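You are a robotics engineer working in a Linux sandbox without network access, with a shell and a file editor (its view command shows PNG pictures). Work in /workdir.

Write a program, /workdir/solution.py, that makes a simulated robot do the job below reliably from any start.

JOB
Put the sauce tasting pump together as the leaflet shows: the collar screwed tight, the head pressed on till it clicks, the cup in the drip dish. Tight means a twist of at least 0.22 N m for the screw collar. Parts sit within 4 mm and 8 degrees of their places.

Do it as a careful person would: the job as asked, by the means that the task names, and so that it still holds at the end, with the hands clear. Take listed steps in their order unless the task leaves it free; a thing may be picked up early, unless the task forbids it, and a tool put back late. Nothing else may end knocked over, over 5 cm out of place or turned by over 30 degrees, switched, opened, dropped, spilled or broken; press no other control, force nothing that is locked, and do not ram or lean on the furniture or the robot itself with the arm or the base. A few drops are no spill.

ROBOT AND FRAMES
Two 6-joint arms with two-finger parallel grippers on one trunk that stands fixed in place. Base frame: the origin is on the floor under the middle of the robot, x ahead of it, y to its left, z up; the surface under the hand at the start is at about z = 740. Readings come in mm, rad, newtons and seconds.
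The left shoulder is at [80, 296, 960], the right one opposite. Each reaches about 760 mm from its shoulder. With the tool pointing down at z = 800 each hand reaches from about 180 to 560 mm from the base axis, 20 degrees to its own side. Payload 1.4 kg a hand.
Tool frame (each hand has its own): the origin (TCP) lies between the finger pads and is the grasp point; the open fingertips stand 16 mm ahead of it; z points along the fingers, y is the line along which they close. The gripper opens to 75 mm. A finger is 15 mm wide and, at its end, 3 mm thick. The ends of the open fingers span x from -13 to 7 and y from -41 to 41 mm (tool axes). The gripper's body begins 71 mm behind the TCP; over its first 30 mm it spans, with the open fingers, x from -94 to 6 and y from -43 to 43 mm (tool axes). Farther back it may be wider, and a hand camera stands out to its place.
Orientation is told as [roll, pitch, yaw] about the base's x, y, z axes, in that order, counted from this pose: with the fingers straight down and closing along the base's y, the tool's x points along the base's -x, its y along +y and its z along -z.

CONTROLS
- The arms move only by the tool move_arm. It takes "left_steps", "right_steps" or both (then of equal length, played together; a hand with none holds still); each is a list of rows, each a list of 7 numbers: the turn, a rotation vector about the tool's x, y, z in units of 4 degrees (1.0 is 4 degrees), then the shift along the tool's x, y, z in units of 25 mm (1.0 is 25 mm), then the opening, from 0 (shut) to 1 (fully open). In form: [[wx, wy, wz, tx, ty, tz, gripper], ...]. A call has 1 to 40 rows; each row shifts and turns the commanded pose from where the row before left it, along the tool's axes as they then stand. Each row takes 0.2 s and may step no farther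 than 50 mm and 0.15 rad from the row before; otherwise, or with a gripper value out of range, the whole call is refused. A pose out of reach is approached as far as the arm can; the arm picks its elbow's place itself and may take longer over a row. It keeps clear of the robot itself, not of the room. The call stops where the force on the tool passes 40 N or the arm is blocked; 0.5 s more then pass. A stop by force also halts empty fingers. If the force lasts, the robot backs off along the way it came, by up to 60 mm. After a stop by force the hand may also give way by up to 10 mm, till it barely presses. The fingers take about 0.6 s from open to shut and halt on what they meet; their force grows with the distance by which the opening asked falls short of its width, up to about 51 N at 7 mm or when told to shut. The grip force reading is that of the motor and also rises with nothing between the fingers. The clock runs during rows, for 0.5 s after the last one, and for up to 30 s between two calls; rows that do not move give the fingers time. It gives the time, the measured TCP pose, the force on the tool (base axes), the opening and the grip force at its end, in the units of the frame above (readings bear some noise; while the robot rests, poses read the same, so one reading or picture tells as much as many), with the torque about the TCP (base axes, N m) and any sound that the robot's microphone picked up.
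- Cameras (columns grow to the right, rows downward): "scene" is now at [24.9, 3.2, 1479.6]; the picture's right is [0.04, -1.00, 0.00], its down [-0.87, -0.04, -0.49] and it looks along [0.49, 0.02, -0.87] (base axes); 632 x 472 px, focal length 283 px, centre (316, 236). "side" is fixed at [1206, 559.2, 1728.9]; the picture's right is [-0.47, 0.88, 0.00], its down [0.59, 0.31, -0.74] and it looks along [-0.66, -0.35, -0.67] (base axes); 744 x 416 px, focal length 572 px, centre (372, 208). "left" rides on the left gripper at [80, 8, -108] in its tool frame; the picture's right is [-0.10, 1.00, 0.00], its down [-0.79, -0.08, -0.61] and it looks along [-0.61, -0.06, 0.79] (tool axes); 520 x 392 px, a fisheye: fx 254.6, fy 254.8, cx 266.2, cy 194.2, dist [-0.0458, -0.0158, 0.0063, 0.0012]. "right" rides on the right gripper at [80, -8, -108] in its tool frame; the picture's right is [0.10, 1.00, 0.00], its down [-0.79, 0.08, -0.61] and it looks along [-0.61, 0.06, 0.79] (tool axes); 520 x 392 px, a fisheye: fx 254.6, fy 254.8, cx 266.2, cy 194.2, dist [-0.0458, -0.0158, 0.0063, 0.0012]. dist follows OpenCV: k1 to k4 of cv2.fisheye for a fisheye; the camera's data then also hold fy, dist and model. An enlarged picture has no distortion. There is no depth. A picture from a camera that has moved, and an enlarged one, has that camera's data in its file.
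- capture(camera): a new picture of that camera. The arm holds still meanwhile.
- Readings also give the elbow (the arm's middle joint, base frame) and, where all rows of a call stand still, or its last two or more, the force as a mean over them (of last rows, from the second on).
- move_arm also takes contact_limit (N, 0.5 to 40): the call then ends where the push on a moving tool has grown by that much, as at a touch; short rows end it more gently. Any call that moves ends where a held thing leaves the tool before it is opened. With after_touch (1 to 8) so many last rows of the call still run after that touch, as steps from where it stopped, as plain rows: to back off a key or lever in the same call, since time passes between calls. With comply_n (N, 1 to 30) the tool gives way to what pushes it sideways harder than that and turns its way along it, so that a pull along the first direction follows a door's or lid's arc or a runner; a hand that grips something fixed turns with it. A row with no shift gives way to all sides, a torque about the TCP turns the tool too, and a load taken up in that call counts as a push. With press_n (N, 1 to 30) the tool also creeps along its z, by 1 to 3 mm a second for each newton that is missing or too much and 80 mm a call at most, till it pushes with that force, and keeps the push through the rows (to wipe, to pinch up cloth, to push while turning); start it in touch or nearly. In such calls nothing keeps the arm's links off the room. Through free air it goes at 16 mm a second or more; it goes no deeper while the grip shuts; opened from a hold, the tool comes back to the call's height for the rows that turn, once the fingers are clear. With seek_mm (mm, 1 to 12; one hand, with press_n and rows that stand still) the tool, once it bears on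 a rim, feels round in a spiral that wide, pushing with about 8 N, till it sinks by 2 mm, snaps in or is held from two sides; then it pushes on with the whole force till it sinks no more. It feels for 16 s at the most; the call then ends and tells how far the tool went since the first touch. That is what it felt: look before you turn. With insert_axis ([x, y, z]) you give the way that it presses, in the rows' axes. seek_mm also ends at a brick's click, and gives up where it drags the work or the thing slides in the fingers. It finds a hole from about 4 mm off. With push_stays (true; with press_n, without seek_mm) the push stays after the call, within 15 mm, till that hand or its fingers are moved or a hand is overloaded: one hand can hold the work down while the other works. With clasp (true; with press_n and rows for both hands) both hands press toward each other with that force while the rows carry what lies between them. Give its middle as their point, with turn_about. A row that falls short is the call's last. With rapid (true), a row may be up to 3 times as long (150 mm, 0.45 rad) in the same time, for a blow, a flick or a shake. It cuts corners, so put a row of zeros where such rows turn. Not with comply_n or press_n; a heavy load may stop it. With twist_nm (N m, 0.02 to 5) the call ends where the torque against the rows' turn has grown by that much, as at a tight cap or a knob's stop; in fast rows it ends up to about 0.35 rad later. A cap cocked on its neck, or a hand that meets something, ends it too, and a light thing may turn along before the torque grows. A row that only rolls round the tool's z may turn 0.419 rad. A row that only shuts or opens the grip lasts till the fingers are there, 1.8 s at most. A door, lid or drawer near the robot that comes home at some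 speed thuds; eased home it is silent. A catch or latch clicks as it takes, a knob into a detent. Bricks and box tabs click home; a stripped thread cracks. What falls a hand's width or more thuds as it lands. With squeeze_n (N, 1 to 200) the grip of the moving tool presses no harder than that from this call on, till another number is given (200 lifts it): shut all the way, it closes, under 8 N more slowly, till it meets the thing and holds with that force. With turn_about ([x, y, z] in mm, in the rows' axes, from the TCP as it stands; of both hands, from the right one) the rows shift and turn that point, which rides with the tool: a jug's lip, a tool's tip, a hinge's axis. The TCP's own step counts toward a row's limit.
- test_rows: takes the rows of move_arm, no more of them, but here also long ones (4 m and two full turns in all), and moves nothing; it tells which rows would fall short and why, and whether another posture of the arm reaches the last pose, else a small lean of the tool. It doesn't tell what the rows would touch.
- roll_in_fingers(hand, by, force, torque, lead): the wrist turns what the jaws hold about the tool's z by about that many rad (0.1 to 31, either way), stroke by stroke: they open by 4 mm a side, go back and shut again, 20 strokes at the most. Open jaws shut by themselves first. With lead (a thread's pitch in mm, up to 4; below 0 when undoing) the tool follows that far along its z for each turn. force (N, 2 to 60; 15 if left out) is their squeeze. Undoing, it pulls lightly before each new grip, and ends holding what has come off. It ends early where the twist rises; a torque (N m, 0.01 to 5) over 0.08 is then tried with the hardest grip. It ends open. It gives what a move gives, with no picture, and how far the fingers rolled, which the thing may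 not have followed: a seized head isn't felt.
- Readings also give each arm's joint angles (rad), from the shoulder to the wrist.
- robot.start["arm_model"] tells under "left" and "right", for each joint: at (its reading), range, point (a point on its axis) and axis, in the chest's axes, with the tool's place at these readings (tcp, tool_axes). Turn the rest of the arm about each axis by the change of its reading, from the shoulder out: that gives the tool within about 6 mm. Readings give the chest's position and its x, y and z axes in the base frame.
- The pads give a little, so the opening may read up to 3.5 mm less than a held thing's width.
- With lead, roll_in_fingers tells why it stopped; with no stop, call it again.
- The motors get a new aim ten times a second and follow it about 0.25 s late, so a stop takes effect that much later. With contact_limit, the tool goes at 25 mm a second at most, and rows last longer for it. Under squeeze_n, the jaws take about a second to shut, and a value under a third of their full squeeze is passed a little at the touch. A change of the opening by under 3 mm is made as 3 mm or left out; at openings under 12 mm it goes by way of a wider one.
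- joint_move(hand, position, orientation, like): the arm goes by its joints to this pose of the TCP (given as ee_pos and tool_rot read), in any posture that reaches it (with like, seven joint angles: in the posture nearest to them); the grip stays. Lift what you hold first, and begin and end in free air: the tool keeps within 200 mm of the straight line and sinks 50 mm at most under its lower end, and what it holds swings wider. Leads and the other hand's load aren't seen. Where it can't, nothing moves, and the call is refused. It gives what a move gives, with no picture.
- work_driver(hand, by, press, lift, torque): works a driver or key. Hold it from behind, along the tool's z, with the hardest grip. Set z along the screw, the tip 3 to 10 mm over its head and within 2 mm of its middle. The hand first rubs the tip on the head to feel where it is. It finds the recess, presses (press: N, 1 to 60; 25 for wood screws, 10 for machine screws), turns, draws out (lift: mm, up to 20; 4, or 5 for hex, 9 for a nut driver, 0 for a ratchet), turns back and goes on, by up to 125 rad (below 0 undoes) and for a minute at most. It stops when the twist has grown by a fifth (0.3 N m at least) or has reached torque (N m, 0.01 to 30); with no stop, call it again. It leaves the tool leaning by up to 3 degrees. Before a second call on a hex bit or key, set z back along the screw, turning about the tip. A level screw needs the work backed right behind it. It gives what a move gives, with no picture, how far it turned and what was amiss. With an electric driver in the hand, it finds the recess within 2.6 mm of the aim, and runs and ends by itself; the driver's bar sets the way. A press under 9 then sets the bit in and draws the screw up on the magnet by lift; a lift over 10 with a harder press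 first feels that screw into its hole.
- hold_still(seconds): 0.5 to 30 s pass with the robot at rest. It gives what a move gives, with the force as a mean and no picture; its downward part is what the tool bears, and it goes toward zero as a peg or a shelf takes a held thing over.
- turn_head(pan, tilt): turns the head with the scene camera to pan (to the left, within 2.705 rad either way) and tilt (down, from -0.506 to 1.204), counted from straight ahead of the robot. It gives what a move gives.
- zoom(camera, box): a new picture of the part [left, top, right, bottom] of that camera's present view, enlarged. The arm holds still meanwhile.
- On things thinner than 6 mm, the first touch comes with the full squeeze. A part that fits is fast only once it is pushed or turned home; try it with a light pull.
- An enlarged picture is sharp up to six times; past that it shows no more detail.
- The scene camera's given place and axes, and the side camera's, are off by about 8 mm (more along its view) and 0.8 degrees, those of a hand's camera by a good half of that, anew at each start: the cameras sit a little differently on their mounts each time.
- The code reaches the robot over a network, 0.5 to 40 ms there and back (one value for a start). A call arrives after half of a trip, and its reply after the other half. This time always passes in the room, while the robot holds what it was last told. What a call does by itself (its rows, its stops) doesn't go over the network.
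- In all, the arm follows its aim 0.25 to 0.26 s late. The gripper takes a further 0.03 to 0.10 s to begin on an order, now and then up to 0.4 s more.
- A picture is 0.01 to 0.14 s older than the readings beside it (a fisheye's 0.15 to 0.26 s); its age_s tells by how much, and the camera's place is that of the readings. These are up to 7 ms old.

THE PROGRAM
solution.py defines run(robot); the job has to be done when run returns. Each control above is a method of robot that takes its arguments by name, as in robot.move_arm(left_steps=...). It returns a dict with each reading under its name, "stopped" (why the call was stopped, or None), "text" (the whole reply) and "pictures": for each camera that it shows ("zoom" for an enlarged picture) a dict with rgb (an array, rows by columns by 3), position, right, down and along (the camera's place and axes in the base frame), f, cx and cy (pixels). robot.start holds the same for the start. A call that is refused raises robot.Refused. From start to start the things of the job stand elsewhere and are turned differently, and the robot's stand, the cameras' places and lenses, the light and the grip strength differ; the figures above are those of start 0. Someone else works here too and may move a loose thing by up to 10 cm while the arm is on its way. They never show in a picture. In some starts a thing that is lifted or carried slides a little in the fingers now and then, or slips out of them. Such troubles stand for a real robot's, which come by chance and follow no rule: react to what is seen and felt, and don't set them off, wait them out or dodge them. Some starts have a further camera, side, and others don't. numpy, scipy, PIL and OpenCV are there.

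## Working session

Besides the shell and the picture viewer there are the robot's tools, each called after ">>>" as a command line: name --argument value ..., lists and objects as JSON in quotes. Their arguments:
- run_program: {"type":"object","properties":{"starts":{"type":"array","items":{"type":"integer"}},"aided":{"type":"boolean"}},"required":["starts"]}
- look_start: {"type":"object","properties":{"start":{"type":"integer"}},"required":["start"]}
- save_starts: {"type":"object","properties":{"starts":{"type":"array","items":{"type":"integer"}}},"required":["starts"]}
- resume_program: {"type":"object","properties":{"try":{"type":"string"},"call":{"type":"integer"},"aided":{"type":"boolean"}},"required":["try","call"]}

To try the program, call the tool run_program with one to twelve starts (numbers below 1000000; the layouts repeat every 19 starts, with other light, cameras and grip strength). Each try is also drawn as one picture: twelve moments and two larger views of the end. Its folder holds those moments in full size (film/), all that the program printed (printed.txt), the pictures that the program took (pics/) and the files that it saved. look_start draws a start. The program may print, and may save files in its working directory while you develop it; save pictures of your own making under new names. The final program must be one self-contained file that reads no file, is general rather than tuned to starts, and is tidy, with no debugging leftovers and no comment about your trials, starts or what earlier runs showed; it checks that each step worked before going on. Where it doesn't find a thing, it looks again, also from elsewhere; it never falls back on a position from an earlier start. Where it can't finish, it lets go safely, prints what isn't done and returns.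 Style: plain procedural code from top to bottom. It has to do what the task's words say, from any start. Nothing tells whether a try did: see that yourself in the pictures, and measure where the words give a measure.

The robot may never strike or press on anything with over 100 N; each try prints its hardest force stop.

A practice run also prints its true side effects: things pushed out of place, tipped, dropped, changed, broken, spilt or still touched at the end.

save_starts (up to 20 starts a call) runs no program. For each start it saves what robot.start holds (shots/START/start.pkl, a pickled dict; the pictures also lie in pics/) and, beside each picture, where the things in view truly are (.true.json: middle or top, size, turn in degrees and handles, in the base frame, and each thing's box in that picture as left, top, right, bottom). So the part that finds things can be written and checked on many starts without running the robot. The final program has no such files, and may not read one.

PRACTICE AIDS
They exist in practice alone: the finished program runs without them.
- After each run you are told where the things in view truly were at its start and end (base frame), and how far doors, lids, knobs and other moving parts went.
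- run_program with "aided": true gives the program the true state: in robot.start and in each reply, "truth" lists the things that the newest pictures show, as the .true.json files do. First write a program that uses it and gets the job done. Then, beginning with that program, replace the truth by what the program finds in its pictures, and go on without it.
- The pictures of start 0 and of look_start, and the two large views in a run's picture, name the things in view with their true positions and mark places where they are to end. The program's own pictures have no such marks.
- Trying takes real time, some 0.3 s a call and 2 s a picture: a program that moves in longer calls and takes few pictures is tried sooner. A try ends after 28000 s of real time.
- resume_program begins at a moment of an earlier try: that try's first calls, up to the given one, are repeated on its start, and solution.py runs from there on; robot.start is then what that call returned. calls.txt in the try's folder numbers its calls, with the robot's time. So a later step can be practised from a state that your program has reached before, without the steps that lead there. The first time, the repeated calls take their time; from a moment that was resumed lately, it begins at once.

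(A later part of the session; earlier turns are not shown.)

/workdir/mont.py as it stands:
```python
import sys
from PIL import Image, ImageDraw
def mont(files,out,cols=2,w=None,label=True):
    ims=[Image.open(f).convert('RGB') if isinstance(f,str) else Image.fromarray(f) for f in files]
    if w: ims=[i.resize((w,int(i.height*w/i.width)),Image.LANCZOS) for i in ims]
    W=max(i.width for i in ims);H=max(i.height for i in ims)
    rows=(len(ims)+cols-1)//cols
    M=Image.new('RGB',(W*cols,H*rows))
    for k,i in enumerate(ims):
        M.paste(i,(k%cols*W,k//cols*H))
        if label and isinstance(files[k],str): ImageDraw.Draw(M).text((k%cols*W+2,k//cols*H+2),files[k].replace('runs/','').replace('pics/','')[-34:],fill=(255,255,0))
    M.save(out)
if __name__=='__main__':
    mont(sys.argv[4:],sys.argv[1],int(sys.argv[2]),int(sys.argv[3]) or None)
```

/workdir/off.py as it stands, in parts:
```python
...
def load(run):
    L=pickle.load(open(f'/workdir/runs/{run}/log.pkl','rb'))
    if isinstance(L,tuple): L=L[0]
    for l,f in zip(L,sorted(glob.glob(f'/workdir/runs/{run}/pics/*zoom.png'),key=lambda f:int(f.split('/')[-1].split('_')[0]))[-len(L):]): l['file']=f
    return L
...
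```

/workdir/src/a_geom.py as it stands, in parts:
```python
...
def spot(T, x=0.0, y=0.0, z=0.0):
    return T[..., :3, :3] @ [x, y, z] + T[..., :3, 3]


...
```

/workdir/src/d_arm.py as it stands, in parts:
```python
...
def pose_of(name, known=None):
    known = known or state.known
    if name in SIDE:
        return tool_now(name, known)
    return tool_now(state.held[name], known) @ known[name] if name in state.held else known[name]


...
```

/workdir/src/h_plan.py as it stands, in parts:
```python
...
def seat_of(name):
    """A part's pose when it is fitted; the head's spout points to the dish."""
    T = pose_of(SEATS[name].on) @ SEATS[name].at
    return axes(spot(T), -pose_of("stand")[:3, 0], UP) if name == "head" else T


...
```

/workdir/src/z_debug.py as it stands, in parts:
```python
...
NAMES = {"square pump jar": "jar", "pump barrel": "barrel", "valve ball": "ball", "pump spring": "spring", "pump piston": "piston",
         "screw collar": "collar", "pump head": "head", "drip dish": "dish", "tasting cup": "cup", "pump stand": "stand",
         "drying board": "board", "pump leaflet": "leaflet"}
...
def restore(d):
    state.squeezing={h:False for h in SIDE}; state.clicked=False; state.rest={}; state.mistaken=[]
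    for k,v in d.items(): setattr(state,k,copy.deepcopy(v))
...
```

```bash
cd /workdir; cat src/j_screw.py src/k_job.py src/z_debug.py src/y_dev.py; cat cmp.sh sum.sh
```

```text
# ---------------------------------------------------------------- screwing the collar down

SCREWED_DOWN = 93.7
TIGHT = 0.42
WRIST_STIFFNESS = 0.17


def best_stroke():
    """A hand and its poses about the collar, a degree apart, for the longest easy clockwise stroke."""
    best, collar = Record(score=-np.inf), shift(*spot(pose_of("collar")))
    for hand in SIDE:
        for tilt in np.arange(-45, 60, 7.5):
            grasps = spin("z", -np.arange(360) * DEG) @ shift(z=9) @ spin("y", tilt * DEG) @ DOWN @ shift(4, 0, -8)
            easy = awkwardness(hand, collar @ grasps[::5], (-4, 20), 72, obstacles()) < 0.8
            runs = [np.cumprod(np.roll(easy, -k)).sum() for k in range(len(easy))]
            length = min(5 * max(runs) - 5, 180)
            if length > 30 and length - 1.5 * abs(tilt) > best.score:
                grasps = np.roll(grasps, -5 * np.argmax(runs), 0)[:length + 1]
                best = Record(score=length - 1.5 * abs(tilt), hand=hand, grasps=grasps)
    if best.score == -np.inf:
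        raise Trouble("no hand can turn the collar")
    return best.hand, best.grasps


def follow(hand, tools):
    play(hand, links(hand, as_read(hand, solve_joints(hand, tools)))[-1])


def twist(hand):
    """The clockwise twist on the tool in N m, by the torque reading and by the give of the wrist."""
    return np.array([state.reply[hand + "_wrist_torque"][2], -WRIST_STIFFNESS * lag(hand)[2] / DEG])


def thread_left():
    return spot(pose_of("collar"))[2] - seat_of("jar")[2, 3] - SCREWED_DOWN


def turn_stroke(hand, tools, idle):
    """Turns the held collar through these poses. Returns True once the twist is TIGHT over that of idle turning."""
    done, step = 0, 5
    while done < len(tools) - 1:
        ahead = np.arange(done, min(done + step, len(tools) - 1), 6) + 6
        ahead = np.minimum(ahead, min(done + step, len(tools) - 1))
        follow(hand, tools[ahead])
        done, extra = ahead[-1], twist(hand) - np.median(idle, 0)
        TRACE.append(f"{done}:{extra[0]:.2f}/{extra[1]:.2f}")
        if extra.mean() > TIGHT and extra.min() > 0.8 * TIGHT:
            return True
        if state.width[hand] < 48.5:
            raise Trouble("the fingers slid off the collar")
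        if extra.mean() < 0.12:
            idle.append(twist(hand))
        step = 2 if extra.mean() > 0.12 else 30 if thread_left() > 3 else 6
    return False


def screw_collar():
    """Turns the collar down stroke by stroke till it is tight."""
    hand, grasps = best_stroke()
    idle = [np.full(2, 0.08)]
    travel(OTHER[hand], PARKED)
    set_fingers(hand, 75)
    travel(hand, solve_joints(hand, shift(*spot(pose_of("collar"), z=20)) @ grasps[0]), 15)
    for _ in range(1600 // len(grasps)):
        reach(hand, shift(*spot(pose_of("collar"))) @ grasps[0], 1.5)
        view = photograph(hand, spot(pose_of("collar")), 60)
        recognise(view, "jar", spread(0.2, 1, 0.5, 0.05))
        if not (recognise(view, "collar", spread(0.3, 0.1, 0.7, 1.2)) or recognise(view, "collar", spread(3, 0.1, 3, 3))):
            raise Trouble("the collar is not on the jar")
        tools = shift(*spot(pose_of("collar"))) @ grasps
        reach(hand, tools[0])
        set_fingers(hand, 0, 40)
        TRACE.clear()
        tight = turn_stroke(hand, shift(z=-3) @ tools, idle)
        note("left", thread_left(), " ".join(TRACE[-12:]))
        relax(hand)
        set_fingers(hand, 75)
        if tight:
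            withdraw(hand, 50)
            for name in ("jar", "barrel", "piston", "collar"):
                loosen(name, nudge_allowance(name, 1.5))
            if not inspect("collar", "piston") or thread_left() > 3:
                raise Trouble("the collar binds before it is down")
            note("thread left", thread_left())
            return
        follow(hand, tools[::-6])
    raise Trouble("the collar does not get tight")


# ---------------------------------------------------------------- the job

def recover():
    """After a mishap: takes the push out of the arms, lifts a part that is still held, and frees the empty hands."""
    for name, hand in list(state.held.items()):
        with suppress(Trouble):
            relax(hand)
            if name in state.fitted or (name == "head" and state.clicked):
                let_go(name)
            elif still_held(name):
                lift_clear(name)
            else:
                fell_on_seat = over_seat(name)
                forget(name)
                if fell_on_seat:
                    assume(name, seat_of(name), spread(3, 3, 3, 5))
    for hand in SIDE:
        if hand not in state.held.values():
            with suppress(Trouble):
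                relax(hand)
                if state.squeezing[hand]:
                    loosen_grip(hand)
                if norm(joints_now(hand) - PARKED) > 0.2:
                    withdraw(hand, 50)


def insist(step, *arguments):
    """Carries out a step, and again after a mishap."""
    for tries_left in reversed(range(14 if step is install else 4)):
        try:
            return step(*arguments)
        except Trouble as trouble:
            note("TROUBLE", trouble)
            recover()
            if not tries_left:
                raise


def put_aside(name):
    set_down(name, np.vstack([turned_copies(name, place) for place in free_places(name)[:100]]))


def install(name):
    """Gets a part from wherever it is into its seat, and sees that it sits there."""
    state.tries += 1
    if name in state.held and state.tries % 3 == 0:
        put_aside(name)
    if not is_seated(name):
        if name not in state.held:
            fetch(name)
        fit_part(name)
        if not is_seated(name):
            raise Trouble(f"the {name} does not sit right")
    state.fitted.append(name)
    state.tries = 0
    if name in ("jar", "barrel", "dish", "cup"):
        settle_upright(name, seat_of(name)[2, 3])


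def begin(robot):
    state.robot, state.lenses = robot, robot.start["pictures"]
    state.known, state.doubt = {}, np.zeros((SLOTS["leaflet"][-1] + 1,) * 2)
    state.joints, state.width, state.aim, state.grip = {}, {}, {}, {hand: 1.0 for hand in SIDE}
    state.rest, state.mistaken = {}, []
    state.squeezing = {hand: False for hand in SIDE}
    state.held, state.finder, state.fitted, state.failed, state.clicked, state.tries = {}, {}, [], [], False, 0
    for hand in SIDE:
        assume(hand, ERROR_MEANS.copy(), np.diag(ERROR_SIZES ** 2))
    take_reply(robot.start)


STEPS = [("the look round", survey),
         ("the jar in the stand", install, "jar"),
         ("the barrel in the jar", install, "barrel"),
         ("the ball in the barrel", install, "ball"),
         ("the spring in the barrel", install, "spring"),
         ("the piston in the barrel", install, "piston"),
         ("the barrel in the middle of the jar", straighten, "barrel"),
         ("the collar on the jar", install, "collar"),
         ("the collar screwed tight", screw_collar),
         ("the head clicked on", install, "head"),
         ("the head upright", straighten, "head"),
         ("the dish in its frame", install, "dish"),
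         ("the cup in the dish", install, "cup"),
         ("the spout over the cup", straighten, "head"),
         ("the cup in the middle of the dish", straighten, "cup")]


def run(robot):
    begin(robot)
    for k, (label, step, *arguments) in enumerate(STEPS):
        try:
            insist(step, *arguments)
        except Exception as trouble:
            note("FAILED", traceback.format_exc())
            print(f"Not done: {label} ({trouble})")
            if step is not straighten:
                print("Not begun:", "; ".join(later[0] for later in STEPS[k + 1:]) or "nothing")
                break
    for release in (put_aside, let_go):
        for name in list(state.held):
            with suppress(Trouble):
                release(name)
    with suppress(Trouble):
        park()


import pickle, time, traceback
np.set_printoptions(precision=2, suppress=True, linewidth=170)
LOG = []
NAMES = {"square pump jar": "jar", "pump barrel": "barrel", "valve ball": "ball", "pump spring": "spring", "pump piston": "piston",
         "screw collar": "collar", "pump head": "head", "drip dish": "dish", "tasting cup": "cup", "pump stand": "stand",
         "drying board": "board", "pump leaflet": "leaflet"}
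def truth_pose(t):
    n = NAMES[t["name"]]; c = np.array(t["centre"]); yaw = t["yaw"] * DEG; tilt = t["tilt"] * DEG
    if n == "stand": return shift(c[0], c[1], 740) @ spin("z", yaw + 90 * DEG) @ shift(33)
    if n == "board": return shift(c[0], c[1], 740) @ spin("z", yaw + 90 * DEG)
    if n == "leaflet": return shift(c[0], c[1], 740) @ spin("z", yaw + 90 * DEG) @ shift(-92)
    if n == "ball": return shift(*c)
    if n == "head": return shift(*c) @ spin("z", yaw - 90 * DEG) @ shift(-28.3, 0, -16)
    if tilt > 0.8: return shift(*c) @ spin("z", yaw - 90 * DEG) @ spin("y", tilt) @ shift(z=-t["size"][2] / 2)
    return shift(*c) @ spin("z", yaw) @ shift(z=-t["size"][2] / 2)
def draw(view, items, scale=1, gamma=0.8):
    im = cv2.resize((255 * (view.rgb / 255.) ** gamma).astype(np.uint8), None, fx=scale, fy=scale, interpolation=cv2.INTER_CUBIC)
    for name, T, *col in items:
        for u in project(view, carry(T, visible_edges(view, name, T)[0])):
            cv2.circle(im, tuple(int(round(((a + .5) * scale - .5) * 16)) for a in u), 13, col[0] if col else (255, 0, 255), -1, cv2.LINE_AA, 4)
    return im
import copy
def snapshot():
    d={k:copy.deepcopy(v) for k,v in vars(state).items() if k not in("robot","reply","lenses","hold")}; d["hold"]=Record(**{**vars(getattr(state,"hold",Record())),"grasps":None})
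    d["reply"]={a:b for a,b in state.reply.items() if a not in("pictures","truth")}; d["doubt"]=d["doubt"].astype(np.float64)
    return d
def restore(d):
    state.squeezing={h:False for h in SIDE}; state.clicked=False; state.rest={}; state.mistaken=[]
    for k,v in d.items(): setattr(state,k,copy.deepcopy(v))
VERBOSE=True
def report(view,name,T,cov,fit):
    m=motion_between(T,fit.T); m[3:]=spot(fit.T,*MIDDLES.get(name,(0,0,0)))-spot(T,*MIDDLES.get(name,(0,0,0)))
    if LOG: LOG[-1].setdefault("fits",[]).append((name,T,fit.T,fit.quality))
    if VERBOSE: out(f"      #{len(LOG)-1} {view.camera[0]} {name} q{fit.quality:.2f} sh{fit.share:.2f} s{surprise(T,cov,fit.T):.0f} d{np.round(m[:3]/DEG,1)}{np.round(m[3:],1)}")
class Spy:
    def __init__(self, robot): self.r = robot; self.start = robot.start; self.Refused = robot.Refused; self.calls = 0; self.truth = {NAMES[t['name']]: t for t in robot.start.get('truth', []) if t['name'] in NAMES}
    def __getattr__(self, name):
        def f(**k):
            r = getattr(self.r, name)(**k); self.calls += 1
            for t in r.get("truth", []):
                if t["name"] in NAMES: self.truth[NAMES[t["name"]]] = t
            if name == "zoom":
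                p = r["pictures"]["zoom"]
                LOG.append(dict(camera=k["camera"], call=self.calls, pic={a: b for a, b in p.items() if a != "rgb"}, truth=r.get("truth"), state=snapshot()))
            elif r.get("stopped") or "out of reach" in r["text"] or "heard" in r["text"]:
                out("   !!", self.calls, name, r.get("stopped"), [l for l in r["text"].split("\n") if "reach" in l or "heard" in l])
            return r
        return f
MARKS=[]
OUT=[]
def out(*a): OUT.append(" ".join(map(str,a)))
def note(*a):
    if a[0] in("TROUBLE",): print("   ",state.robot.calls if hasattr(state,"robot") else "",*a)
    out("   ",*[round(float(x),2) if isinstance(x,(float,np.floating)) else x for x in a])
def mark(label):
    MARKS.append(dict(label=label,call=state.robot.calls,t=state.reply["t"],state=snapshot(),lenses={c:{**l,"rgb":np.zeros(l["rgb"].shape[:2]+(0,))} for c,l in state.lenses.items()},truth=dict(state.robot.truth)))
    out(f"== {label} at call {state.robot.calls} t {state.reply['t']:.0f}")
def resume(robot):
    import glob
    for f in sorted(glob.glob("/workdir/runs/*/marks.pkl"))[::-1]:
        for m in pickle.load(open(f,"rb")):
            if abs(m["t"]-robot.start["t"])<1.5 and norm(np.subtract(m["state"]["reply"]["left_ee_pos"],robot.start["left_ee_pos"]))<1.5 and norm(np.subtract(m["state"]["reply"]["right_ee_pos"],robot.start["right_ee_pos"]))<1.5:
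                restore(m["state"]); state.robot=robot; state.lenses=m["lenses"]; robot.calls=m["call"]; robot.truth={**m["truth"],**robot.truth}; take_reply(dict(robot.start,stopped=None))
                out("resumed",f,m["label"]); return m["label"]
    raise SystemExit(f"no mark for t={robot.start['t']}")
def save():
    open("out.txt","w").write("\n".join(OUT)+"\n"); pickle.dump(LOG, open("log.pkl", "wb")); pickle.dump(MARKS, open("marks.pkl", "wb"))
def against_truth():
    out("   off truth:",{n:np.round(middle_of(n)-spot(truth_pose(t),*MIDDLES[n])).tolist() for n,t in state.robot.truth.items() if n in state.known and n!="leaflet"})
def resume_log(robot, run):
    l=[l for l in pickle.load(open(f"/workdir/runs/{run}/log.pkl","rb")) if l["state"]["reply"]["t"]<=robot.start["t"]+.01][-1]
    restore(l["state"]); state.robot=robot; state.lenses=pickle.load(open("/workdir/runs/018_start0/marks.pkl","rb"))[0]["lenses"]; state.aim={}; take_reply(dict(robot.start,stopped=None))
TRACE=[]
real_run, real_insist, ALL = run, insist, list(STEPS)
def insist(step,*arguments):
    k=[i for i,s in enumerate(ALL) if s[1] is step and tuple(s[2:])==arguments and i>=state.at][0]; state.at=k+1
    mark(f"{k} {ALL[k][0]}")
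    try: real_insist(step,*arguments)
    finally:
        if k==0 and "stand" in state.known: against_truth()
        elif arguments: out("    truth",{n:(t["centre"],t["tilt"],t["yaw"]) for n,t in state.robot.truth.items() if n in(arguments[0],SEATS[arguments[0]].on)})
        save()
def run(robot):
    global begin
    robot=Spy(robot); t0=time.time(); state.at=0
    if robot.start["t"]>0:
        state.at=first=int(resume(robot).split()[0]); state.at=first; STEPS[:first]=[]; begin=lambda robot:None
    try: real_run(robot)
    except Exception: print("CRASH",traceback.format_exc()[-400:])
    mark("99 end"); save(); print("calls",robot.calls,"pics",len(LOG),"real",round(time.time()-t0),"cpu",round(time.process_time()))
# compact view of a step: cmp.sh run step [lines]
awk -v s="^== $2 " '$0~s{f=1;print;next} /^==/{f=0} f' runs/$1/out.txt | grep -vE "^  File|\^\^|#[0-9]+ s " | sed 's/  */ /g; s/\[ /[/g' | cut -c1-150 | head -${3:-40}
for d in "$@"; do echo "### $d"; grep -vE "^      #|^    off |located .* scene|  File|\^\^|goal cost|width|grasp off|fit: lag" runs/$d/out.txt | sed 's/  */ /g; s/\[ /[/g; s/ at call / @/' | awk '/^==/{printf "\n"} {printf "%s |",substr($0,1,170)}'; echo; done
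```

>>> run_program --starts '[58,59,60,62,63,64]' --aided true

```text
start 58: the program ran to its end; ended at 1682 s after 1170 calls; force stops 0; side effects: pump ball on the floor; picture: runs/033_start58/film.png
truly, at the start (base frame, mm): square pump jar middle [462.0, -265.0, 792.0], turned 147.0 degrees; pump barrel middle [315.0, 197.0, 761.0], turned 48.0 degrees; valve ball middle [229.0, 81.0, 754.0], turned -109.0 degrees; pump spring middle [449.0, 135.0, 758.0], turned 19.0 degrees; pump piston middle [468.0, 27.0, 773.0], turned -121.0 degrees; drip dish middle [309.0, -334.0, 748.0], turned -25.0 degrees; tasting cup middle [542.0, -381.0, 758.0], turned 57.0 degrees; screw collar middle [570.0, -296.0, 754.0], turned 153.0 degrees; pump head middle [439.0, 338.0, 756.0], turned -174.0 degrees; drying board middle [311.0, 136.0, 767.0], turned -87.0 degrees; pump stand middle [408.0, -100.0, 760.0], turned -90.0 degrees; pump leaflet middle [614.0, 140.0, 873.0], turned -90.0 degrees
truly, at the end (base frame, mm): square pump jar middle [441.0, -100.0, 802.0], turned -180.0 degrees; pump barrel middle [443.0, -103.0, 813.0], turned 81.0 degrees; valve ball middle [2980.0, 1902.0, 6.0], turned -46.0 degrees; pump spring middle [449.0, 135.0, 758.0], turned 19.0 degrees; pump piston middle [468.0, 27.0, 773.0], turned -121.0 degrees; drip dish middle [309.0, -334.0, 748.0], turned -25.0 degrees; tasting cup middle [542.0, -381.0, 758.0], turned 57.0 degrees; screw collar middle [570.0, -296.0, 754.0], turned 153.0 degrees; pump head middle [441.0, 342.0, 756.0], turned -173.0 degrees; drying board middle [260.0, 293.0, 767.0], turned 162.0 degrees
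    437 TROUBLE the ball is nowhere to be seen
    515 TROUBLE the ball is nowhere to be seen
    604 TROUBLE the ball is not where it was
    682 TROUBLE the ball is nowhere to be seen
    722 TROUBLE the ball is not where it was
    800 TROUBLE the ball is nowhere to be seen
    888 TROUBLE the ball is not where it was
    972 TROUBLE the ball is not where it was
    1041 TROUBLE the left hand met something
    1054 TROUBLE the left hand met something
    1068 TROUBLE the left hand met something
    1114 TROUBLE the ball is not where it was
    1139 TROUBLE the ball is not where it was
    1166 TROUBLE the ball is not where it was
Not done: the ball in the barrel (the ball is not where it was)
Not begun: the spring in the barrel; the piston in the barrel; the barrel in the middle of the jar; the collar on the jar; the collar screwed tight; the head clicked on; the head upright; the dish in its frame; the cup in the dish; the spout over the cup; the cup in the middle of the dish
calls 1170 pics 363 real 923 cpu 149

start 59: the program ran to its end; ended at 1709 s after 1609 calls; force stops 0; side effects: none; picture: runs/033_start59/film.png
truly, at the start (base frame, mm): square pump jar middle [520.0, -61.0, 792.0], turned -114.0 degrees; pump barrel middle [410.0, 337.0, 753.0], turned -166.0 degrees; valve ball middle [249.0, 118.0, 746.0], turned -176.0 degrees; pump spring middle [209.0, 487.0, 758.0], turned -11.0 degrees; pump piston middle [244.0, -49.0, 773.0], turned 104.0 degrees; drip dish middle [233.0, -149.0, 748.0], turned 48.0 degrees; tasting cup middle [458.0, -203.0, 758.0], turned 176.0 degrees; screw collar middle [218.0, -265.0, 754.0], turned 87.0 degrees; pump head middle [401.0, 166.0, 756.0], turned 92.0 degrees; pump stand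 middle [358.0, 50.0, 760.0], turned -90.0 degrees; drying board middle [250.0, 277.0, 767.0], turned -98.0 degrees; pump leaflet middle [564.0, 290.0, 873.0], turned -90.0 degrees
truly, at the end (base frame, mm): square pump jar middle [390.0, 50.0, 802.0], turned 0.0 degrees; pump barrel middle [390.0, 49.0, 813.0], turned 125.0 degrees; valve ball middle [390.0, 49.0, 815.0], turned -63.0 degrees; pump spring middle [389.0, 50.0, 832.0], turned -18.0 degrees; pump piston middle [391.0, 49.0, 883.0], turned 59.0 degrees; drip dish middle [319.0, 49.0, 758.0], turned -90.0 degrees; tasting cup middle [320.0, 51.0, 772.0], turned -82.0 degrees; screw collar middle [390.0, 50.0, 858.0], turned -43.0 degrees; pump head middle [362.0, 49.0, 920.0], turned -90.0 degrees; pump leaflet middle [564.0, 290.0, 873.0], turned -90.0 degrees; drying board middle [250.0, 277.0, 767.0], turned -98.0 degrees
    99 TROUBLE the jar is not where it was
    328 TROUBLE the right arm was stopped: stopped in row 9 (right hand): the held thing left the tool; the commanded pose is now the measured one
    1000 TROUBLE the collar does not sit right
calls 1609 pics 295 real 1170 cpu 170

start 60: the program ran to its end; ended at 999 s after 996 calls; force stops 0; side effects: none; picture: runs/033_start60/film.png
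truly, at the start (base frame, mm): square pump jar middle [296.0, -77.0, 792.0], turned -36.0 degrees; pump barrel middle [411.0, 504.0, 753.0], turned -155.0 degrees; valve ball middle [226.0, 472.0, 746.0], turned 168.0 degrees; pump spring middle [314.0, 353.0, 766.0], turned -106.0 degrees; pump piston middle [311.0, 410.0, 781.0], turned 123.0 degrees; drip dish middle [272.0, -262.0, 748.0], turned 41.0 degrees; tasting cup middle [467.0, -91.0, 758.0], turned 171.0 degrees; screw collar middle [186.0, -115.0, 754.0], turned -21.0 degrees; pump head middle [407.0, 215.0, 756.0], turned -92.0 degrees; drying board middle [320.0, 345.0, 767.0], turned -90.0 degrees; pump stand middle [358.0, 100.0, 760.0], turned -90.0 degrees; pump leaflet middle [564.0, 340.0, 873.0], turned -90.0 degrees
truly, at the end (base frame, mm): square pump jar middle [391.0, 101.0, 802.0], turned 0.0 degrees; pump barrel middle [391.0, 101.0, 813.0], turned 112.0 degrees; valve ball middle [391.0, 101.0, 815.0], turned -24.0 degrees; pump spring middle [392.0, 100.0, 832.0], turned 120.0 degrees; pump piston middle [392.0, 101.0, 883.0], turned -179.0 degrees; drip dish middle [272.0, -262.0, 748.0], turned 41.0 degrees; tasting cup middle [467.0, -91.0, 758.0], turned 171.0 degrees; screw collar middle [411.0, -208.0, 754.0], turned -177.0 degrees; pump head middle [407.0, 215.0, 756.0], turned -92.0 degrees; drying board middle [320.0, 345.0, 767.0], turned -90.0 degrees; pump leaflet middle [564.0, 340.0, 873.0], turned -90.0 degrees
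    102 TROUBLE the jar is not where it was
    768 TROUBLE the collar does not pass over the piston's stem
    812 TROUBLE the collar does not pass over the piston's stem
    848 TROUBLE no hand can get at the collar
    861 TROUBLE no hand can get at the collar
    874 TROUBLE no hand can get at the collar
    887 TROUBLE no hand can get at the collar
    901 TROUBLE no hand can get at the collar
    914 TROUBLE no hand can get at the collar
    927 TROUBLE no hand can get at the collar
    942 TROUBLE no hand can get at the collar
    955 TROUBLE no hand can get at the collar
    968 TROUBLE no hand can get at the collar
    981 TROUBLE no hand can get at the collar
    994 TROUBLE no hand can get at the collar
Not done: the collar on the jar (no hand can get at the collar)
Not begun: the collar screwed tight; the head clicked on; the head upright; the dish in its frame; the cup in the dish; the spout over the cup; the cup in the middle of the dish
calls 996 pics 308 real 790 cpu 177

start 62: the program ran to its end; ended at 1756 s after 1842 calls; force stops 0; side effects: none; picture: runs/033_start62/film.png
truly, at the start (base frame, mm): square pump jar middle [504.0, -321.0, 792.0], turned -172.0 degrees; pump barrel middle [204.0, -10.0, 753.0], turned 5.0 degrees; valve ball middle [364.0, 215.0, 754.0], turned -62.0 degrees; pump spring middle [227.0, 211.0, 758.0], turned 143.0 degrees; pump piston middle [346.0, 344.0, 773.0], turned -109.0 degrees; drip dish middle [195.0, -384.0, 748.0], turned 134.0 degrees; tasting cup middle [467.0, -440.0, 758.0], turned 178.0 degrees; screw collar middle [268.0, -234.0, 754.0], turned 171.0 degrees; pump head middle [383.0, 92.0, 764.0], turned -67.0 degrees; drying board middle [356.0, 143.0, 767.0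], turned -91.0 degrees; pump stand middle [358.0, -100.0, 760.0], turned -90.0 degrees; pump leaflet middle [567.0, 144.0, 873.0], turned -92.0 degrees
truly, at the end (base frame, mm): square pump jar middle [391.0, -99.0, 802.0], turned -180.0 degrees; pump barrel middle [390.0, -98.0, 813.0], turned 96.0 degrees; valve ball middle [390.0, -98.0, 815.0], turned -48.0 degrees; pump spring middle [390.0, -98.0, 832.0], turned 9.0 degrees; pump piston middle [391.0, -98.0, 883.0], turned 151.0 degrees; drip dish middle [195.0, -384.0, 748.0], turned 134.0 degrees; tasting cup middle [467.0, -440.0, 758.0], turned 178.0 degrees; screw collar middle [351.0, -366.0, 754.0], turned 143.0 degrees; pump head middle [383.0, 92.0, 764.0], turned -67.0 degrees; drying board middle [356.0, 143.0, 767.0], turned -91.0 degrees
    810 TROUBLE the collar does not pass over the piston's stem
    863 TROUBLE the collar does not pass over the piston's stem
    1008 TROUBLE the collar does not pass over the piston's stem
    1068 TROUBLE the collar does not pass over the piston's stem
    1118 TROUBLE the collar does not pass over the piston's stem
    1237 TROUBLE the collar does not pass over the piston's stem
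    1308 TROUBLE the collar does not pass over the piston's stem
    1360 TROUBLE the collar does not pass over the piston's stem
    1472 TROUBLE the collar does not pass over the piston's stem
    1524 TROUBLE the collar does not pass over the piston's stem
    1580 TROUBLE the collar does not pass over the piston's stem
    1700 TROUBLE the collar does not pass over the piston's stem
    1756 TROUBLE the collar does not pass over the piston's stem
    1810 TROUBLE the collar does not pass over the piston's stem
Not done: the collar on the jar (the collar does not pass over the piston's stem)
Not begun: the collar screwed tight; the head clicked on; the head upright; the dish in its frame; the cup in the dish; the spout over the cup; the cup in the middle of the dish
calls 1842 pics 291 real 1190 cpu 151

start 63: the program ran to its end; ended at 2603 s after 2306 calls; force stops 0; side effects: pump cup broken; picture: runs/033_start63/film.png
truly, at the start (base frame, mm): square pump jar middle [512.0, -207.0, 792.0], turned -15.0 degrees; pump barrel middle [291.0, 120.0, 761.0], turned -95.0 degrees; valve ball middle [237.0, 65.0, 746.0], turned -50.0 degrees; pump spring middle [486.0, 113.0, 758.0], turned 91.0 degrees; pump piston middle [464.0, 58.0, 773.0], turned -92.0 degrees; drip dish middle [438.0, -391.0, 748.0], turned -38.0 degrees; tasting cup middle [408.0, -230.0, 758.0], turned 15.0 degrees; screw collar middle [305.0, -270.0, 754.0], turned 129.0 degrees; pump head middle [362.0, 299.0, 762.0], turned -139.0 degrees; drying board middle [370.0, 195.0, 767.0], turned -90.0 degrees; pump stand middle [408.0, -50.0, 760.0], turned -90.0 degrees; pump leaflet middle [613.0, 171.0, 873.0], turned -91.0 degrees
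truly, at the end (base frame, mm): square pump jar middle [440.0, -49.0, 802.0], turned 0.0 degrees; pump barrel middle [440.0, -49.0, 813.0], turned 175.0 degrees; valve ball middle [440.0, -49.0, 815.0], turned 78.0 degrees; pump spring middle [441.0, -49.0, 832.0], turned 44.0 degrees; pump piston middle [440.0, -49.0, 883.0], turned -94.0 degrees; drip dish middle [368.0, -49.0, 758.0], turned -90.0 degrees; tasting cup middle [370.0, -49.0, 772.0], turned -24.0 degrees; screw collar middle [440.0, -49.0, 858.0], turned 132.0 degrees; pump head middle [411.0, -48.0, 920.0], turned -90.0 degrees; drying board middle [370.0, 195.0, 767.0], turned -90.0 degrees; pump leaflet middle [613.0, 171.0, 873.0], turned -91.0 degrees
    848 TROUBLE the collar does not pass over the piston's stem
    898 TROUBLE the collar does not pass over the piston's stem
    1008 TROUBLE the collar does not pass over the piston's stem
    1069 TROUBLE the collar does not pass over the piston's stem
    1122 TROUBLE the collar does not pass over the piston's stem
    1236 TROUBLE the collar does not pass over the piston's stem
    1289 TROUBLE the collar does not pass over the piston's stem
    1339 TROUBLE the collar does not pass over the piston's stem
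    1879 TROUBLE there is no clear way for the right arm
    1885 TROUBLE there is no clear way for the right arm
    1890 TROUBLE the dish lies badly in the fingers
    1896 TROUBLE there is no clear way for the right arm
    1902 TROUBLE there is no clear way for the right arm
    1907 TROUBLE the dish lies badly in the fingers
    1913 TROUBLE there is no clear way for the right arm
    1919 TROUBLE there is no clear way for the right arm
    1924 TROUBLE the dish lies badly in the fingers
    2060 TROUBLE the left arm was stopped: stopped in row 1 (left hand): the held thing left the tool; the commanded pose is now the measured one
    2066 TROUBLE there is no clear way for the left arm
calls 2306 pics 363 real 1906 cpu 453

start 64: the program ran to its end; ended at 2656 s after 2531 calls; force stops 0; side effects: pump cup broken; picture: runs/033_start64/film.png
truly, at the start (base frame, mm): square pump jar middle [295.0, -86.0, 792.0], turned 113.0 degrees; pump barrel middle [432.0, 223.0, 761.0], turned 104.0 degrees; valve ball middle [240.0, 76.0, 746.0], turned -46.0 degrees; pump spring middle [258.0, 134.0, 758.0], turned -17.0 degrees; pump piston middle [404.0, 317.0, 781.0], turned -92.0 degrees; drip dish middle [387.0, -211.0, 748.0], turned 68.0 degrees; tasting cup middle [554.0, -213.0, 758.0], turned 137.0 degrees; screw collar middle [560.0, -62.0, 754.0], turned 166.0 degrees; pump head middle [318.0, 493.0, 756.0], turned -143.0 degrees; drying board middle [389.0, 269.0, 767.0], turned -82.0 degrees; pump stand middle [408.0, 50.0, 760.0], turned -90.0 degrees; pump leaflet middle [614.0, 290.0, 873.0], turned -90.0 degrees
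truly, at the end (base frame, mm): square pump jar middle [440.0, 50.0, 802.0], turned 180.0 degrees; pump barrel middle [440.0, 49.0, 813.0], turned -172.0 degrees; valve ball middle [440.0, 49.0, 815.0], turned 151.0 degrees; pump spring middle [441.0, 49.0, 832.0], turned 63.0 degrees; pump piston middle [439.0, 50.0, 884.0], turned -175.0 degrees; drip dish middle [369.0, 50.0, 758.0], turned 90.0 degrees; tasting cup middle [373.0, 48.0, 772.0], turned 25.0 degrees; screw collar middle [440.0, 50.0, 858.0], turned 79.0 degrees; pump head middle [410.0, 47.0, 920.0], turned -84.0 degrees; drying board middle [389.0, 269.0, 767.0], turned -82.0 degrees; pump leaflet middle [614.0, 290.0, 873.0], turned -90.0 degrees
    862 TROUBLE the collar does not pass over the piston's stem
    914 TROUBLE the collar does not pass over the piston's stem
    986 TROUBLE the collar cannot be lined up with the jar
    1023 TROUBLE the collar cannot be lined up with the jar
    1038 TROUBLE the collar cannot be lined up with the jar
    1169 TROUBLE the collar does not pass over the piston's stem
    1259 TROUBLE the collar cannot be lined up with the jar
    1320 TROUBLE the collar does not pass over the piston's stem
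    1448 TROUBLE the collar does not pass over the piston's stem
    2069 TROUBLE there is no clear way for the right arm
    2074 TROUBLE there is no clear way for the right arm
    2133 TROUBLE the right arm was stopped: stopped in row 10 (right hand): the held thing left the tool; the commanded pose is now the measured one
    2140 TROUBLE the right arm was stopped: stopped in row 20 (right hand): the held thing left the tool; the commanded pose is now the measured one
    2198 TROUBLE the cup lies badly in the fingers
    2245 TROUBLE the cup is not where it was
    2276 TROUBLE the cup is not where it was
    2450 TROUBLE the cup is not where it was
    2478 TROUBLE the cup is not where it was
    2504 TROUBLE the cup is not where it was
    2525 TROUBLE the cup is not where it was
Not done: the cup in the middle of the dish (the cup is not where it was)
calls 2531 pics 444 real 1813 cpu 314
```

```bash
cd /workdir; sh cmp.sh 033_start62 7 60
```

```text
== 7 the collar on the jar at call 720 t 714
 plan right True 0.4 51.4 0.56
 #151 r stand q0.42 sh0.84 s1 d[-0.1 0. 0.4][-1.6 0.8 -0.4]
 #152 r collar q0.59 sh1.00 s1 d[-0.2 0.3 0.4][-1.2 0.1 1. ]
 #153 r collar q0.56 sh1.00 s0 d[-0.2 0.1 0.3][-0.2 0.5 0.5]
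 #154 r collar q0.53 sh1.00 s0 d[-0.3 0.1 -0.1][0.1 -0.1 0. ]
 take: missing -0.66 lag [-0.81 -2.39 -1.3 ]
 #155 r collar q0.52 sh1.00 s0 d[-0.1 0.1 0.5][0.2 -0.4 0. ]
 width 50.5 force 28.0
 grasp off [-0.22 0. -0.07 -0.01 0.78 -0.72]
 #156 r collar q0.54 sh0.98 s0 d[-0.1 0.3 -0. ][0.1 -0.1 -0.3]
 goal cost 0.12
 #157 r collar q0.55 sh0.97 s0 d[0.1 0.1 0.1][-0. 0. -0.]
 #158 r jar q0.46 sh0.71 s0 d[-0.1 -0.1 0.1][0. -0.5 -0.3]
 #158 r collar q0.55 sh0.97 s0 d[-0. -0.1 0.7][-0.2 0.1 -0.2]
 #159 l jar q0.51 sh0.47 s0 d[-0.1 0.1 0.2][1.1 0. 0.2]
 #159 l collar q0.47 sh0.53 s2 d[-0.1 0.5 -0.4][0.9 0.1 -1. ]
 off [0.14 0.02 -0.27 0.86 -0.27 0.33]
 #160 r jar q0.50 sh0.69 s1 d[0.1 0.1 0.1][0.8 -0.6 -0.3]
 #160 r collar q0.55 sh0.97 s0 d[0.1 -0.1 -0.5][-0.1 0. -0.1]
 #161 l jar q0.49 sh0.47 s0 d[-0.1 0.1 -0. ][-0.1 0.2 0.1]
 #161 l collar q0.55 sh0.51 s1 d[-0.1 0.6 -0.4][0.5 0.4 0. ]
 off [-0.13 -0.11 0.56 0.12 -0.32 -1.62]
 TROUBLE the collar does not pass over the piston's stem
 #162 r collar q0.56 sh0.97 s0 d[0.1 -0. 0.4][0.1 -0. 0.1]
 goal cost 0.12
 #163 r collar q0.53 sh0.97 s0 d[0.2 0. -0.7][-0. 0. -0.]
 #164 r jar q0.48 sh0.71 s0 d[0.2 0. 0.1][-0.1 0.3 -0.3]
 #164 r collar q0.54 sh0.97 s0 d[-0.1 -0.2 0.2][-0.2 0.1 -0.2]
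 #165 l jar q0.46 sh0.55 s0 d[-0.1 -0. 0. ][0.3 0.4 -0.3]
 #165 l collar q0.50 sh0.56 s1 d[0.2 0.1 0.1][0. 0. -1.1]
 off [0.1 0.1 -0.06 0.57 0.46 1.03]
 #166 r jar q0.50 sh0.74 s1 d[0.1 0.1 0.1][0.6 -0.1 -0.1]
 #166 r collar q0.55 sh0.97 s0 d[-0. -0.1 -0.3][0.1 -0.1 0.2]
 #167 l jar q0.46 sh0.54 s0 d[-0.1 -0. 0. ][-0. 0.1 0. ]
 #167 l collar q0.53 sh0.53 s0 d[0.2 0. -0.1][-0.1 0. -0.3]
 off [0.02 -0.01 0.39 0.36 0.31 -0.25]
 TROUBLE the collar does not pass over the piston's stem
 #168 r collar q0.57 sh0.97 s0 d[-0.2 0.2 0.3][0.3 -0.1 0.4]
 goal cost 0.3
 #169 r collar q0.54 sh0.97 s0 d[-0.1 -0.1 1.2][-0. -0. -0.]
 #170 r collar q0.63 sh1.00 s0 d[-0.6 1.2 -0. ][-0.5 0.1 1.5]
 plan right True 0.39 51.4 2.4
 #173 r dish q0.82 sh1.00 s1 d[-0.2 0.3 0.3][-2.1 -0.5 0.2]
 #174 r collar q0.64 sh1.00 s0 d[-0.1 0.1 0.1][-0.7 -0. 0.4]
 #175 r collar q0.61 sh1.00 s0 d[-0. -0. 0.1][0.1 0.5 -0.1]
 #176 r collar q0.51 sh1.00 s1 d[-0.1 0.2 0.3][0.5 0.4 -0.3]
 take: missing -0.53 lag [-0.7 -0.76 -2.41]
 #177 r collar q0.52 sh1.00 s0 d[-0.1 0.2 0. ][0.2 0.2 -0.5]
 width 51.0 force 28.7
 grasp off [0.08 -0.04 -0.09 -0.2 -0.07 -0.45]
 #178 r collar q0.51 sh0.99 s0 d[0. 0.2 -0.1][0.7 0.3 -0.6]
 goal cost 0.14
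 #179 r collar q0.57 sh1.00 s0 d[0.1 0.2 0.1][-0. -0. -0.]
 #180 r jar q0.46 sh0.72 s0 d[0. -0.1 0.1][0.4 0.3 0.4]
 #180 r collar q0.56 sh1.00 s0 d[-0.1 -0.2 0. ][-0.1 0. -0.2]
 #181 l jar q0.42 sh0.55 s1 d[-0. 0.1 0.1][-0. 1.2 -1. ]
 #181 l collar q0.51 sh0.59 s0 d[0.1 0. 0.2][-0.1 0.1 -0.8]
 off [0.04 0.32 -0.14 0.17 -0.61 1.66]
 #182 r jar q0.47 sh0.74 s0 d[-0.3 -0. 0.1][0.1 -0.5 -0.2]
```

```bash
cd /workdir; sh cmp.sh 033_start58 3 50
```

```text
== 3 the ball in the barrel at call 360 t 365
 gone ball
 TROUBLE the ball is nowhere to be seen
 located ball 0.7 left [372.55 63.21 754. ] [0. 0. 1.]
 #130 l ball q0.36 sh0.71 s0 d[0. -0. -0.][-1. 1.3 0.1]
 TROUBLE the ball is nowhere to be seen
 located ball 0.74 left [372.15 64.59 754. ] [0. 0. 1.]
 #157 l ball q0.52 sh0.64 s0 d[0. -0. -0.][-2.3 -0. 0.1]
 plan right True 0.5 12 1.14
 #158 r board q0.58 sh1.00 s8 d[1. -0.6 1.6][-2.1 4.9 5.2]
 #158 r stand q0.81 sh0.49 s3 d[0.1 -0.4 0.7][-0.3 -0.5 -0.8]
 #158 r piston q0.78 sh1.00 s1 d[-0.1 0.3 0.1][0.1 0.9 0.1]
 #159 r ball q0.30 sh0.80 s0 d[0.1 -0. 0.1][1.9 2.5 0.4]
 located ball 0.68 right [373.76 66.94 754. ] [0. 0. 1.]
 #161 r ball q0.24 sh0.83 s0 d[0. 0. -0.1][-2. -0.2 0.4]
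 TROUBLE the ball is not where it was
 TROUBLE the ball is nowhere to be seen
 located ball 0.62 left [261.13 201.05 754. ] [0. 0. 1.]
 #202 l ball q0.50 sh0.70 s0 d[0. -0. 0.1][-0.5 0.3 -0. ]
 plan right True 0.69 12 18.62
 #203 r board q0.69 sh0.74 s2 d[0.4 -0.2 -0. ][1.1 3.7 1.8]
 #204 r ball q0.23 sh0.49 s8 d[0.4 -0.1 -0.1][7.5 12.6 2.5]
 TROUBLE the ball is not where it was
 TROUBLE the ball is nowhere to be seen
 located ball 0.73 left [371.91 61.04 754. ] [0. 0. 1.]
 #244 l ball q0.36 sh0.71 s0 d[0.1 -0. -0.1][-0.6 2. -0.2]
 located ball 0.66 left [370.99 64.78 754. ] [0. 0. 1.]
 #257 l ball q0.55 sh0.59 s0 d[-0. -0. -0.][-1.8 0.6 0.1]
 plan right True 0.58 12 7.48
 #258 r board q0.53 sh0.96 s2 d[0.2 -0.1 0.1][0.4 1.5 2.6]
 #258 r stand q0.96 sh0.20 s2 d[-0.1 0. 0.2][-0.9 -0.6 -1.3]
 #258 r piston q0.84 sh1.00 s0 d[0.1 0.2 0. ][-0.2 0.7 0. ]
 #259 r ball q0.30 sh0.74 s0 d[0. -0. 0.][2.8 -0.3 0.1]
 located ball 0.56 right [374.48 62.19 754. ] [0. 0. 1.]
 #261 r ball q0.21 sh0.76 s1 d[-0. -0. -0.1][-2.3 2.5 0.8]
 TROUBLE the ball is not where it was
 located ball 0.73 left [371.42 65.46 754. ] [0. 0. 1.]
 #286 l ball q0.53 sh0.65 s0 d[0. -0. -0.][-0.9 -0.5 -0.1]
 plan left True 0.77 12 27.99
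 #287 l board q0.69 sh0.74 s2 d[-0.5 -0.5 -0.3][0.7 -0.6 0.7]
 #287 l stand q0.69 sh0.85 s1 d[-0.1 -0. -0.3][-1.3 -0.7 0.5]
 #287 l piston q0.84 sh1.00 s2 d[-0. 0. -0.1][-0.5 -1.4 1. ]
 #287 l spring q0.57 sh1.00 s0 d[-0.3 0.2 0. ][-0.1 -0.1 -0.1]
 #288 l ball q0.32 sh0.69 s0 d[-0. -0. -0.2][0.3 -2.1 0.2]
 TROUBLE the ball is not where it was
 located ball 0.51 left [259.21 199.87 754. ] [0. 0. 1.]
 #304 l ball q0.49 sh0.82 s0 d[0. -0. 0.1][1.5 0.7 -0.5]
 plan left True 0.75 12 0.9
 #305 l board q0.68 sh0.90 s3 d[-0.1 0.4 -0.1][-2.6 -1.9 -1.8]
 #306 l ball q0.42 sh0.28 s5 d[0. 0. 0.1][7.3 8.9 0.6]
```

```bash
cd /workdir; ls runs/033_start62 | head; sed -n 790,815p runs/033_start62/calls.txt | cut -c1-260; cat /tmp/tr.py; cat /tmp/show.py; cat off.py
```

```text
calls.txt
film
film.png
log.pkl
marks.pkl
out.txt
pics
printed.txt
solution.py
790 783.1 s move_arm
791 783.8 s move_arm
792 784.5 s move_arm
793 785.4 s move_arm
794 786.1 s move_arm
795 786.8 s move_arm
796 787.5 s move_arm
797 788.2 s move_arm
798 788.9 s move_arm
799 789.6 s move_arm
800 790.3 s move_arm
801 791.0 s move_arm
802 792.0 s move_arm
803 792.8 s move_arm
804 793.5 s move_arm
805 794.2 s move_arm
806 794.9 s move_arm
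807 795.6 s move_arm
808 796.3 s move_arm
809 797.0 s move_arm
810 797.7 s move_arm
811 798.6 s move_arm
812 799.7 s hold_still
813 799.7 s zoom
814 801.7 s move_arm
815 802.4 s move_arm
exec(open('/workdir/off.py').read())
L=load(sys.argv[1]); names=sys.argv[4:]; last=None
for k in range(int(sys.argv[2]),min(int(sys.argv[3])+1,len(L))):
    l=L[k]; t={NAMES[t['name']]:t for t in (l['truth'] or []) if t['name'] in NAMES}
    s=' '.join(f"{n}:{[int(a) for a in t[n]['centre']]},{t[n]['tilt']},{int(t[n]['yaw'])}" for n in names if n in t)
    if s!=last and s: print(k,l['call'],l['camera'][0],s)
    last=s or last
exec(open('/workdir/off.py').read())
L=load(sys.argv[1]); ims=[]
for k in map(int,sys.argv[4:]):
    v=view_of(L[k]); im=draw(v,[(n,F) for n,T,F,q in L[k].get('fits',[])] if sys.argv[3]!='raw' else [],1,0.7)
    cv2.putText(im,str(k),(4,22),0,0.8,(255,255,0),2); ims.append(im)
n=int(sys.argv[2]); grid(ims,n,min(640,1600//n))
import glob,sys,json
for f in sorted(glob.glob('/workdir/src/[a-x]_*.py'))+['/workdir/src/z_debug.py']: exec(compile(open(f).read(),f,'exec'))
sys.path.insert(0,'/workdir')
from mont import mont
def blank():
    state.known={h:ERROR_MEANS.copy() for h in SIDE}; state.held={}; state.doubt=np.zeros((148,148)); state.grip={h:1. for h in SIDE}; state.width={h:75. for h in SIDE}; state.joints={h:PARKED.copy() for h in SIDE}; state.aim={}; state.finder={}; state.fitted=[]; state.failed=[]; state.clicked=False; state.rest={}; state.mistaken=[]; state.tries=0; state.squeezing={h:False for h in SIDE}
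def layout(k):
    blank(); t=json.load(open('/workdir/truth19.json'))[str(k)]
    for n,x in t.items():
        if n in NAMES: state.known[NAMES[n]]=truth_pose(x)
    if 'stand' not in state.known: state.known['stand']=shift(*{1:(391,-50),16:(541,0)}[k],740)
    if 'leaflet' not in state.known: state.known['leaflet']=state.known['stand']@shift(75,230)
def load(run):
    L=pickle.load(open(f'/workdir/runs/{run}/log.pkl','rb'))
    if isinstance(L,tuple): L=L[0]
    for l,f in zip(L,sorted(glob.glob(f'/workdir/runs/{run}/pics/*zoom.png'),key=lambda f:int(f.split('/')[-1].split('_')[0]))[-len(L):]): l['file']=f
    return L
def view_of(l):
    if 'state' in l: restore(l['state'])
    else: state.reply=dict(l['reply'],stopped=None); take_reply(state.reply)
    v=make_view(dict(l['pic'],rgb=cv2.imread(l['file'])[...,::-1].copy()),camera_now(l['camera'])); v.camera=l['camera']; place_blockers(v)
    return v
def truths(L):
    return {NAMES[t['name']]:t for l in L for t in (l['truth'] or []) if t['name'] in NAMES}
def grid(ims,n,w=640,out='/workdir/m.png'):
    ims=[cv2.resize(i,(w,int(w*i.shape[0]/i.shape[1])),interpolation=cv2.INTER_AREA if w<i.shape[1] else cv2.INTER_CUBIC) for i in ims]; h=max(i.shape[0] for i in ims)
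    ims=[np.pad(i,((0,h-i.shape[0]),(0,0),(0,0))) for i in ims]
    while len(ims)%n: ims.append(0*ims[0])
    cv2.imwrite(out,np.vstack([np.hstack(ims[i:i+n]) for i in range(0,len(ims),n)])[...,::-1])
def crop(v,items,p,r,S=3):
    im=draw(v,items,S,0.7); u=project(v,p)*S; h=int(r*v.f/norm(p-spot(v.T))*S)
    im=np.pad(im,((h,h),(h,h),(0,0))); u=np.clip(u.astype(int)+h,h,np.array(im.shape[1::-1])-h)
    return im[u[1]-h:u[1]+h,u[0]-h:u[0]+h].copy()
def old_views(run):
    L=load(run); blank(); p=L[0]['pic']; assume('scene',axes(p['position'],p['right'],p['along']),spread(.6,.6,6,8))
    return L,[view_of(l) for l in L[:11]]
def topmap(c,r=170,S=1.5,extra=()):
    im=np.full((int(2*r*S),int(2*r*S),3),255,np.uint8)
    px=lambda p:np.stack([(c[1]+r-p[...,1])*S,(c[0]+r-p[...,0])*S],-1).astype(np.int32)
    for T,half,corner in obstacles():
        P=carry(T,np.vstack([ring(z,*half[:2],corner,0,0)[::4] for z in(-half[2],half[2])]))
        cv2.polylines(im,[cv2.convexHull(px(P))],True,(int(min(255,(P[:,2].max()-740)*3)),0,0),1)
    for b in extra: cv2.circle(im,tuple(px(b[:3]).tolist()),int(b[3]*S),(0,160,0),1)
    return im
```

```bash
cd /workdir; cat > /tmp/a.py <<'E'
exec(open('/workdir/off.py').read())
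for run in ['033_start62','033_start63','033_start64','033_start60']:
  L=load(run)
  T=open(f'runs/{run}/printed.txt').read()
  calls=[int(l.split()[0]) for l in T.split('\n') if 'does not pass' in l and 'TROUBLE' in l]
  for c in calls[:6]:
    k=[i for i,l in enumerate(L) if l['call']>c][0]; restore(L[k]['state'])
    t={NAMES[t['name']]:t for t in (L[k]['truth'] or []) if t['name'] in NAMES}
    print(run,c,k,np.round(spot(pose_of('collar'))-spot(seat_of('collar')),1),np.round(spot(pose_of('piston'),z=66)-spot(seat_of('collar')),1),{n:(t[n]['centre'],t[n]['tilt']) for n in('collar','piston') if n in t})
E
python /tmp/a.py; python /tmp/show.py 033_start62 3 fit 160 161 162
```

```text
033_start62 810 162 [-1.7  4.8 39.1] [-3.4  5.  63.9] {'collar': ([388.0, -95.0, 906.0], 0), 'piston': ([391.0, -98.0, 883.0], 0)}
033_start62 863 168 [-2.   4.8 37.2] [-3.8  5.1 63.9] {'collar': ([389.0, -96.0, 904.0], 0), 'piston': ([390.0, -98.0, 884.0], 1)}
033_start62 1008 188 [-2.4  4.  39.7] [-3.7  4.4 63.9] {'collar': ([388.0, -96.0, 907.0], 1), 'piston': ([391.0, -98.0, 883.0], 0)}
033_start62 1068 194 [-2.9  3.3 39.8] [-3.8  3.9 63.9] {'collar': ([388.0, -96.0, 906.0], 0), 'piston': ([391.0, -98.0, 883.0], 0)}
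033_start62 1118 200 [-2.5  3.6 41.1] [-3.7  4.4 63.9] {'collar': ([388.0, -97.0, 908.0], 0), 'piston': ([391.0, -98.0, 883.0], 0)}
033_start62 1237 216 [-3.   5.3 39.9] [-4.1  5.  63.9] {'collar': ([388.0, -96.0, 906.0], 1), 'piston': ([391.0, -98.0, 883.0], 0)}
033_start63 848 164 [ 4.5  3.1 38.7] [ 4.2  1.5 64.2] {'collar': ([445.0, -48.0, 905.0], 1), 'piston': ([440.0, -49.0, 883.0], 0)}
033_start63 898 170 [ 4.2  2.9 39.1] [ 4.   1.7 64.2] {'collar': ([446.0, -47.0, 905.0], 1), 'piston': ([440.0, -48.0, 884.0], 0)}
033_start63 1008 186 [ 4.1  2.5 39.3] [ 3.8  1.8 64.2] {'collar': ([446.0, -48.0, 905.0], 1), 'piston': ([441.0, -49.0, 883.0], 0)}
033_start63 1069 192 [ 4.5  4.2 39.2] [ 4.4  1.8 64.2] {'collar': ([446.0, -47.0, 906.0], 2), 'piston': ([440.0, -48.0, 883.0], 0)}
033_start63 1122 198 [ 4.7  3.1 39.8] [ 4.2  1.5 64.3] {'collar': ([446.0, -47.0, 905.0], 1), 'piston': ([440.0, -49.0, 883.0], 0)}
033_start63 1236 214 [ 4.6  2.1 39.9] [ 4.1  1.  64.3] {'collar': ([446.0, -48.0, 905.0], 1), 'piston': ([440.0, -49.0, 883.0], 0)}
033_start64 862 166 [ 5.6  5.7 40.3] [ 3.6  3.9 64. ] {'collar': ([446.0, 55.0, 906.0], 1), 'piston': ([443.0, 51.0, 884.0], 1)}
033_start64 914 172 [ 5.1  5.7 40.8] [ 3.4  5.  64. ] {'collar': ([445.0, 54.0, 906.0], 1), 'piston': ([442.0, 51.0, 883.0], 0)}
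033_start64 1169 214 [ 4.5  5.2 39.7] [ 3.7  4.7 64. ] {'collar': ([444.0, 54.0, 905.0], 1), 'piston': ([442.0, 51.0, 883.0], 0)}
033_start64 1320 230 [ 4.   5.8 40. ] [ 3.7  4.8 64.1] {'collar': ([444.0, 54.0, 906.0], 1), 'piston': ([441.0, 50.0, 883.0], 0)}
033_start64 1448 246 [ 5.2  5.8 40.2] [ 3.9  4.5 64.1] {'collar': ([445.0, 54.0, 905.0], 1), 'piston': ([441.0, 50.0, 884.0], 0)}
033_start60 768 167 [ 7.7 -1.7 39.8] [ 5.5 -1.5 64.1] {'collar': ([397.0, 99.0, 906.0], 2), 'piston': ([391.0, 101.0, 883.0], 0)}
033_start60 812 173 [15.7 -0.3 39.9] [13.4 -0.3 64. ] {'collar': ([398.0, 98.0, 906.0], 1), 'piston': ([392.0, 101.0, 883.0], 0)}
```

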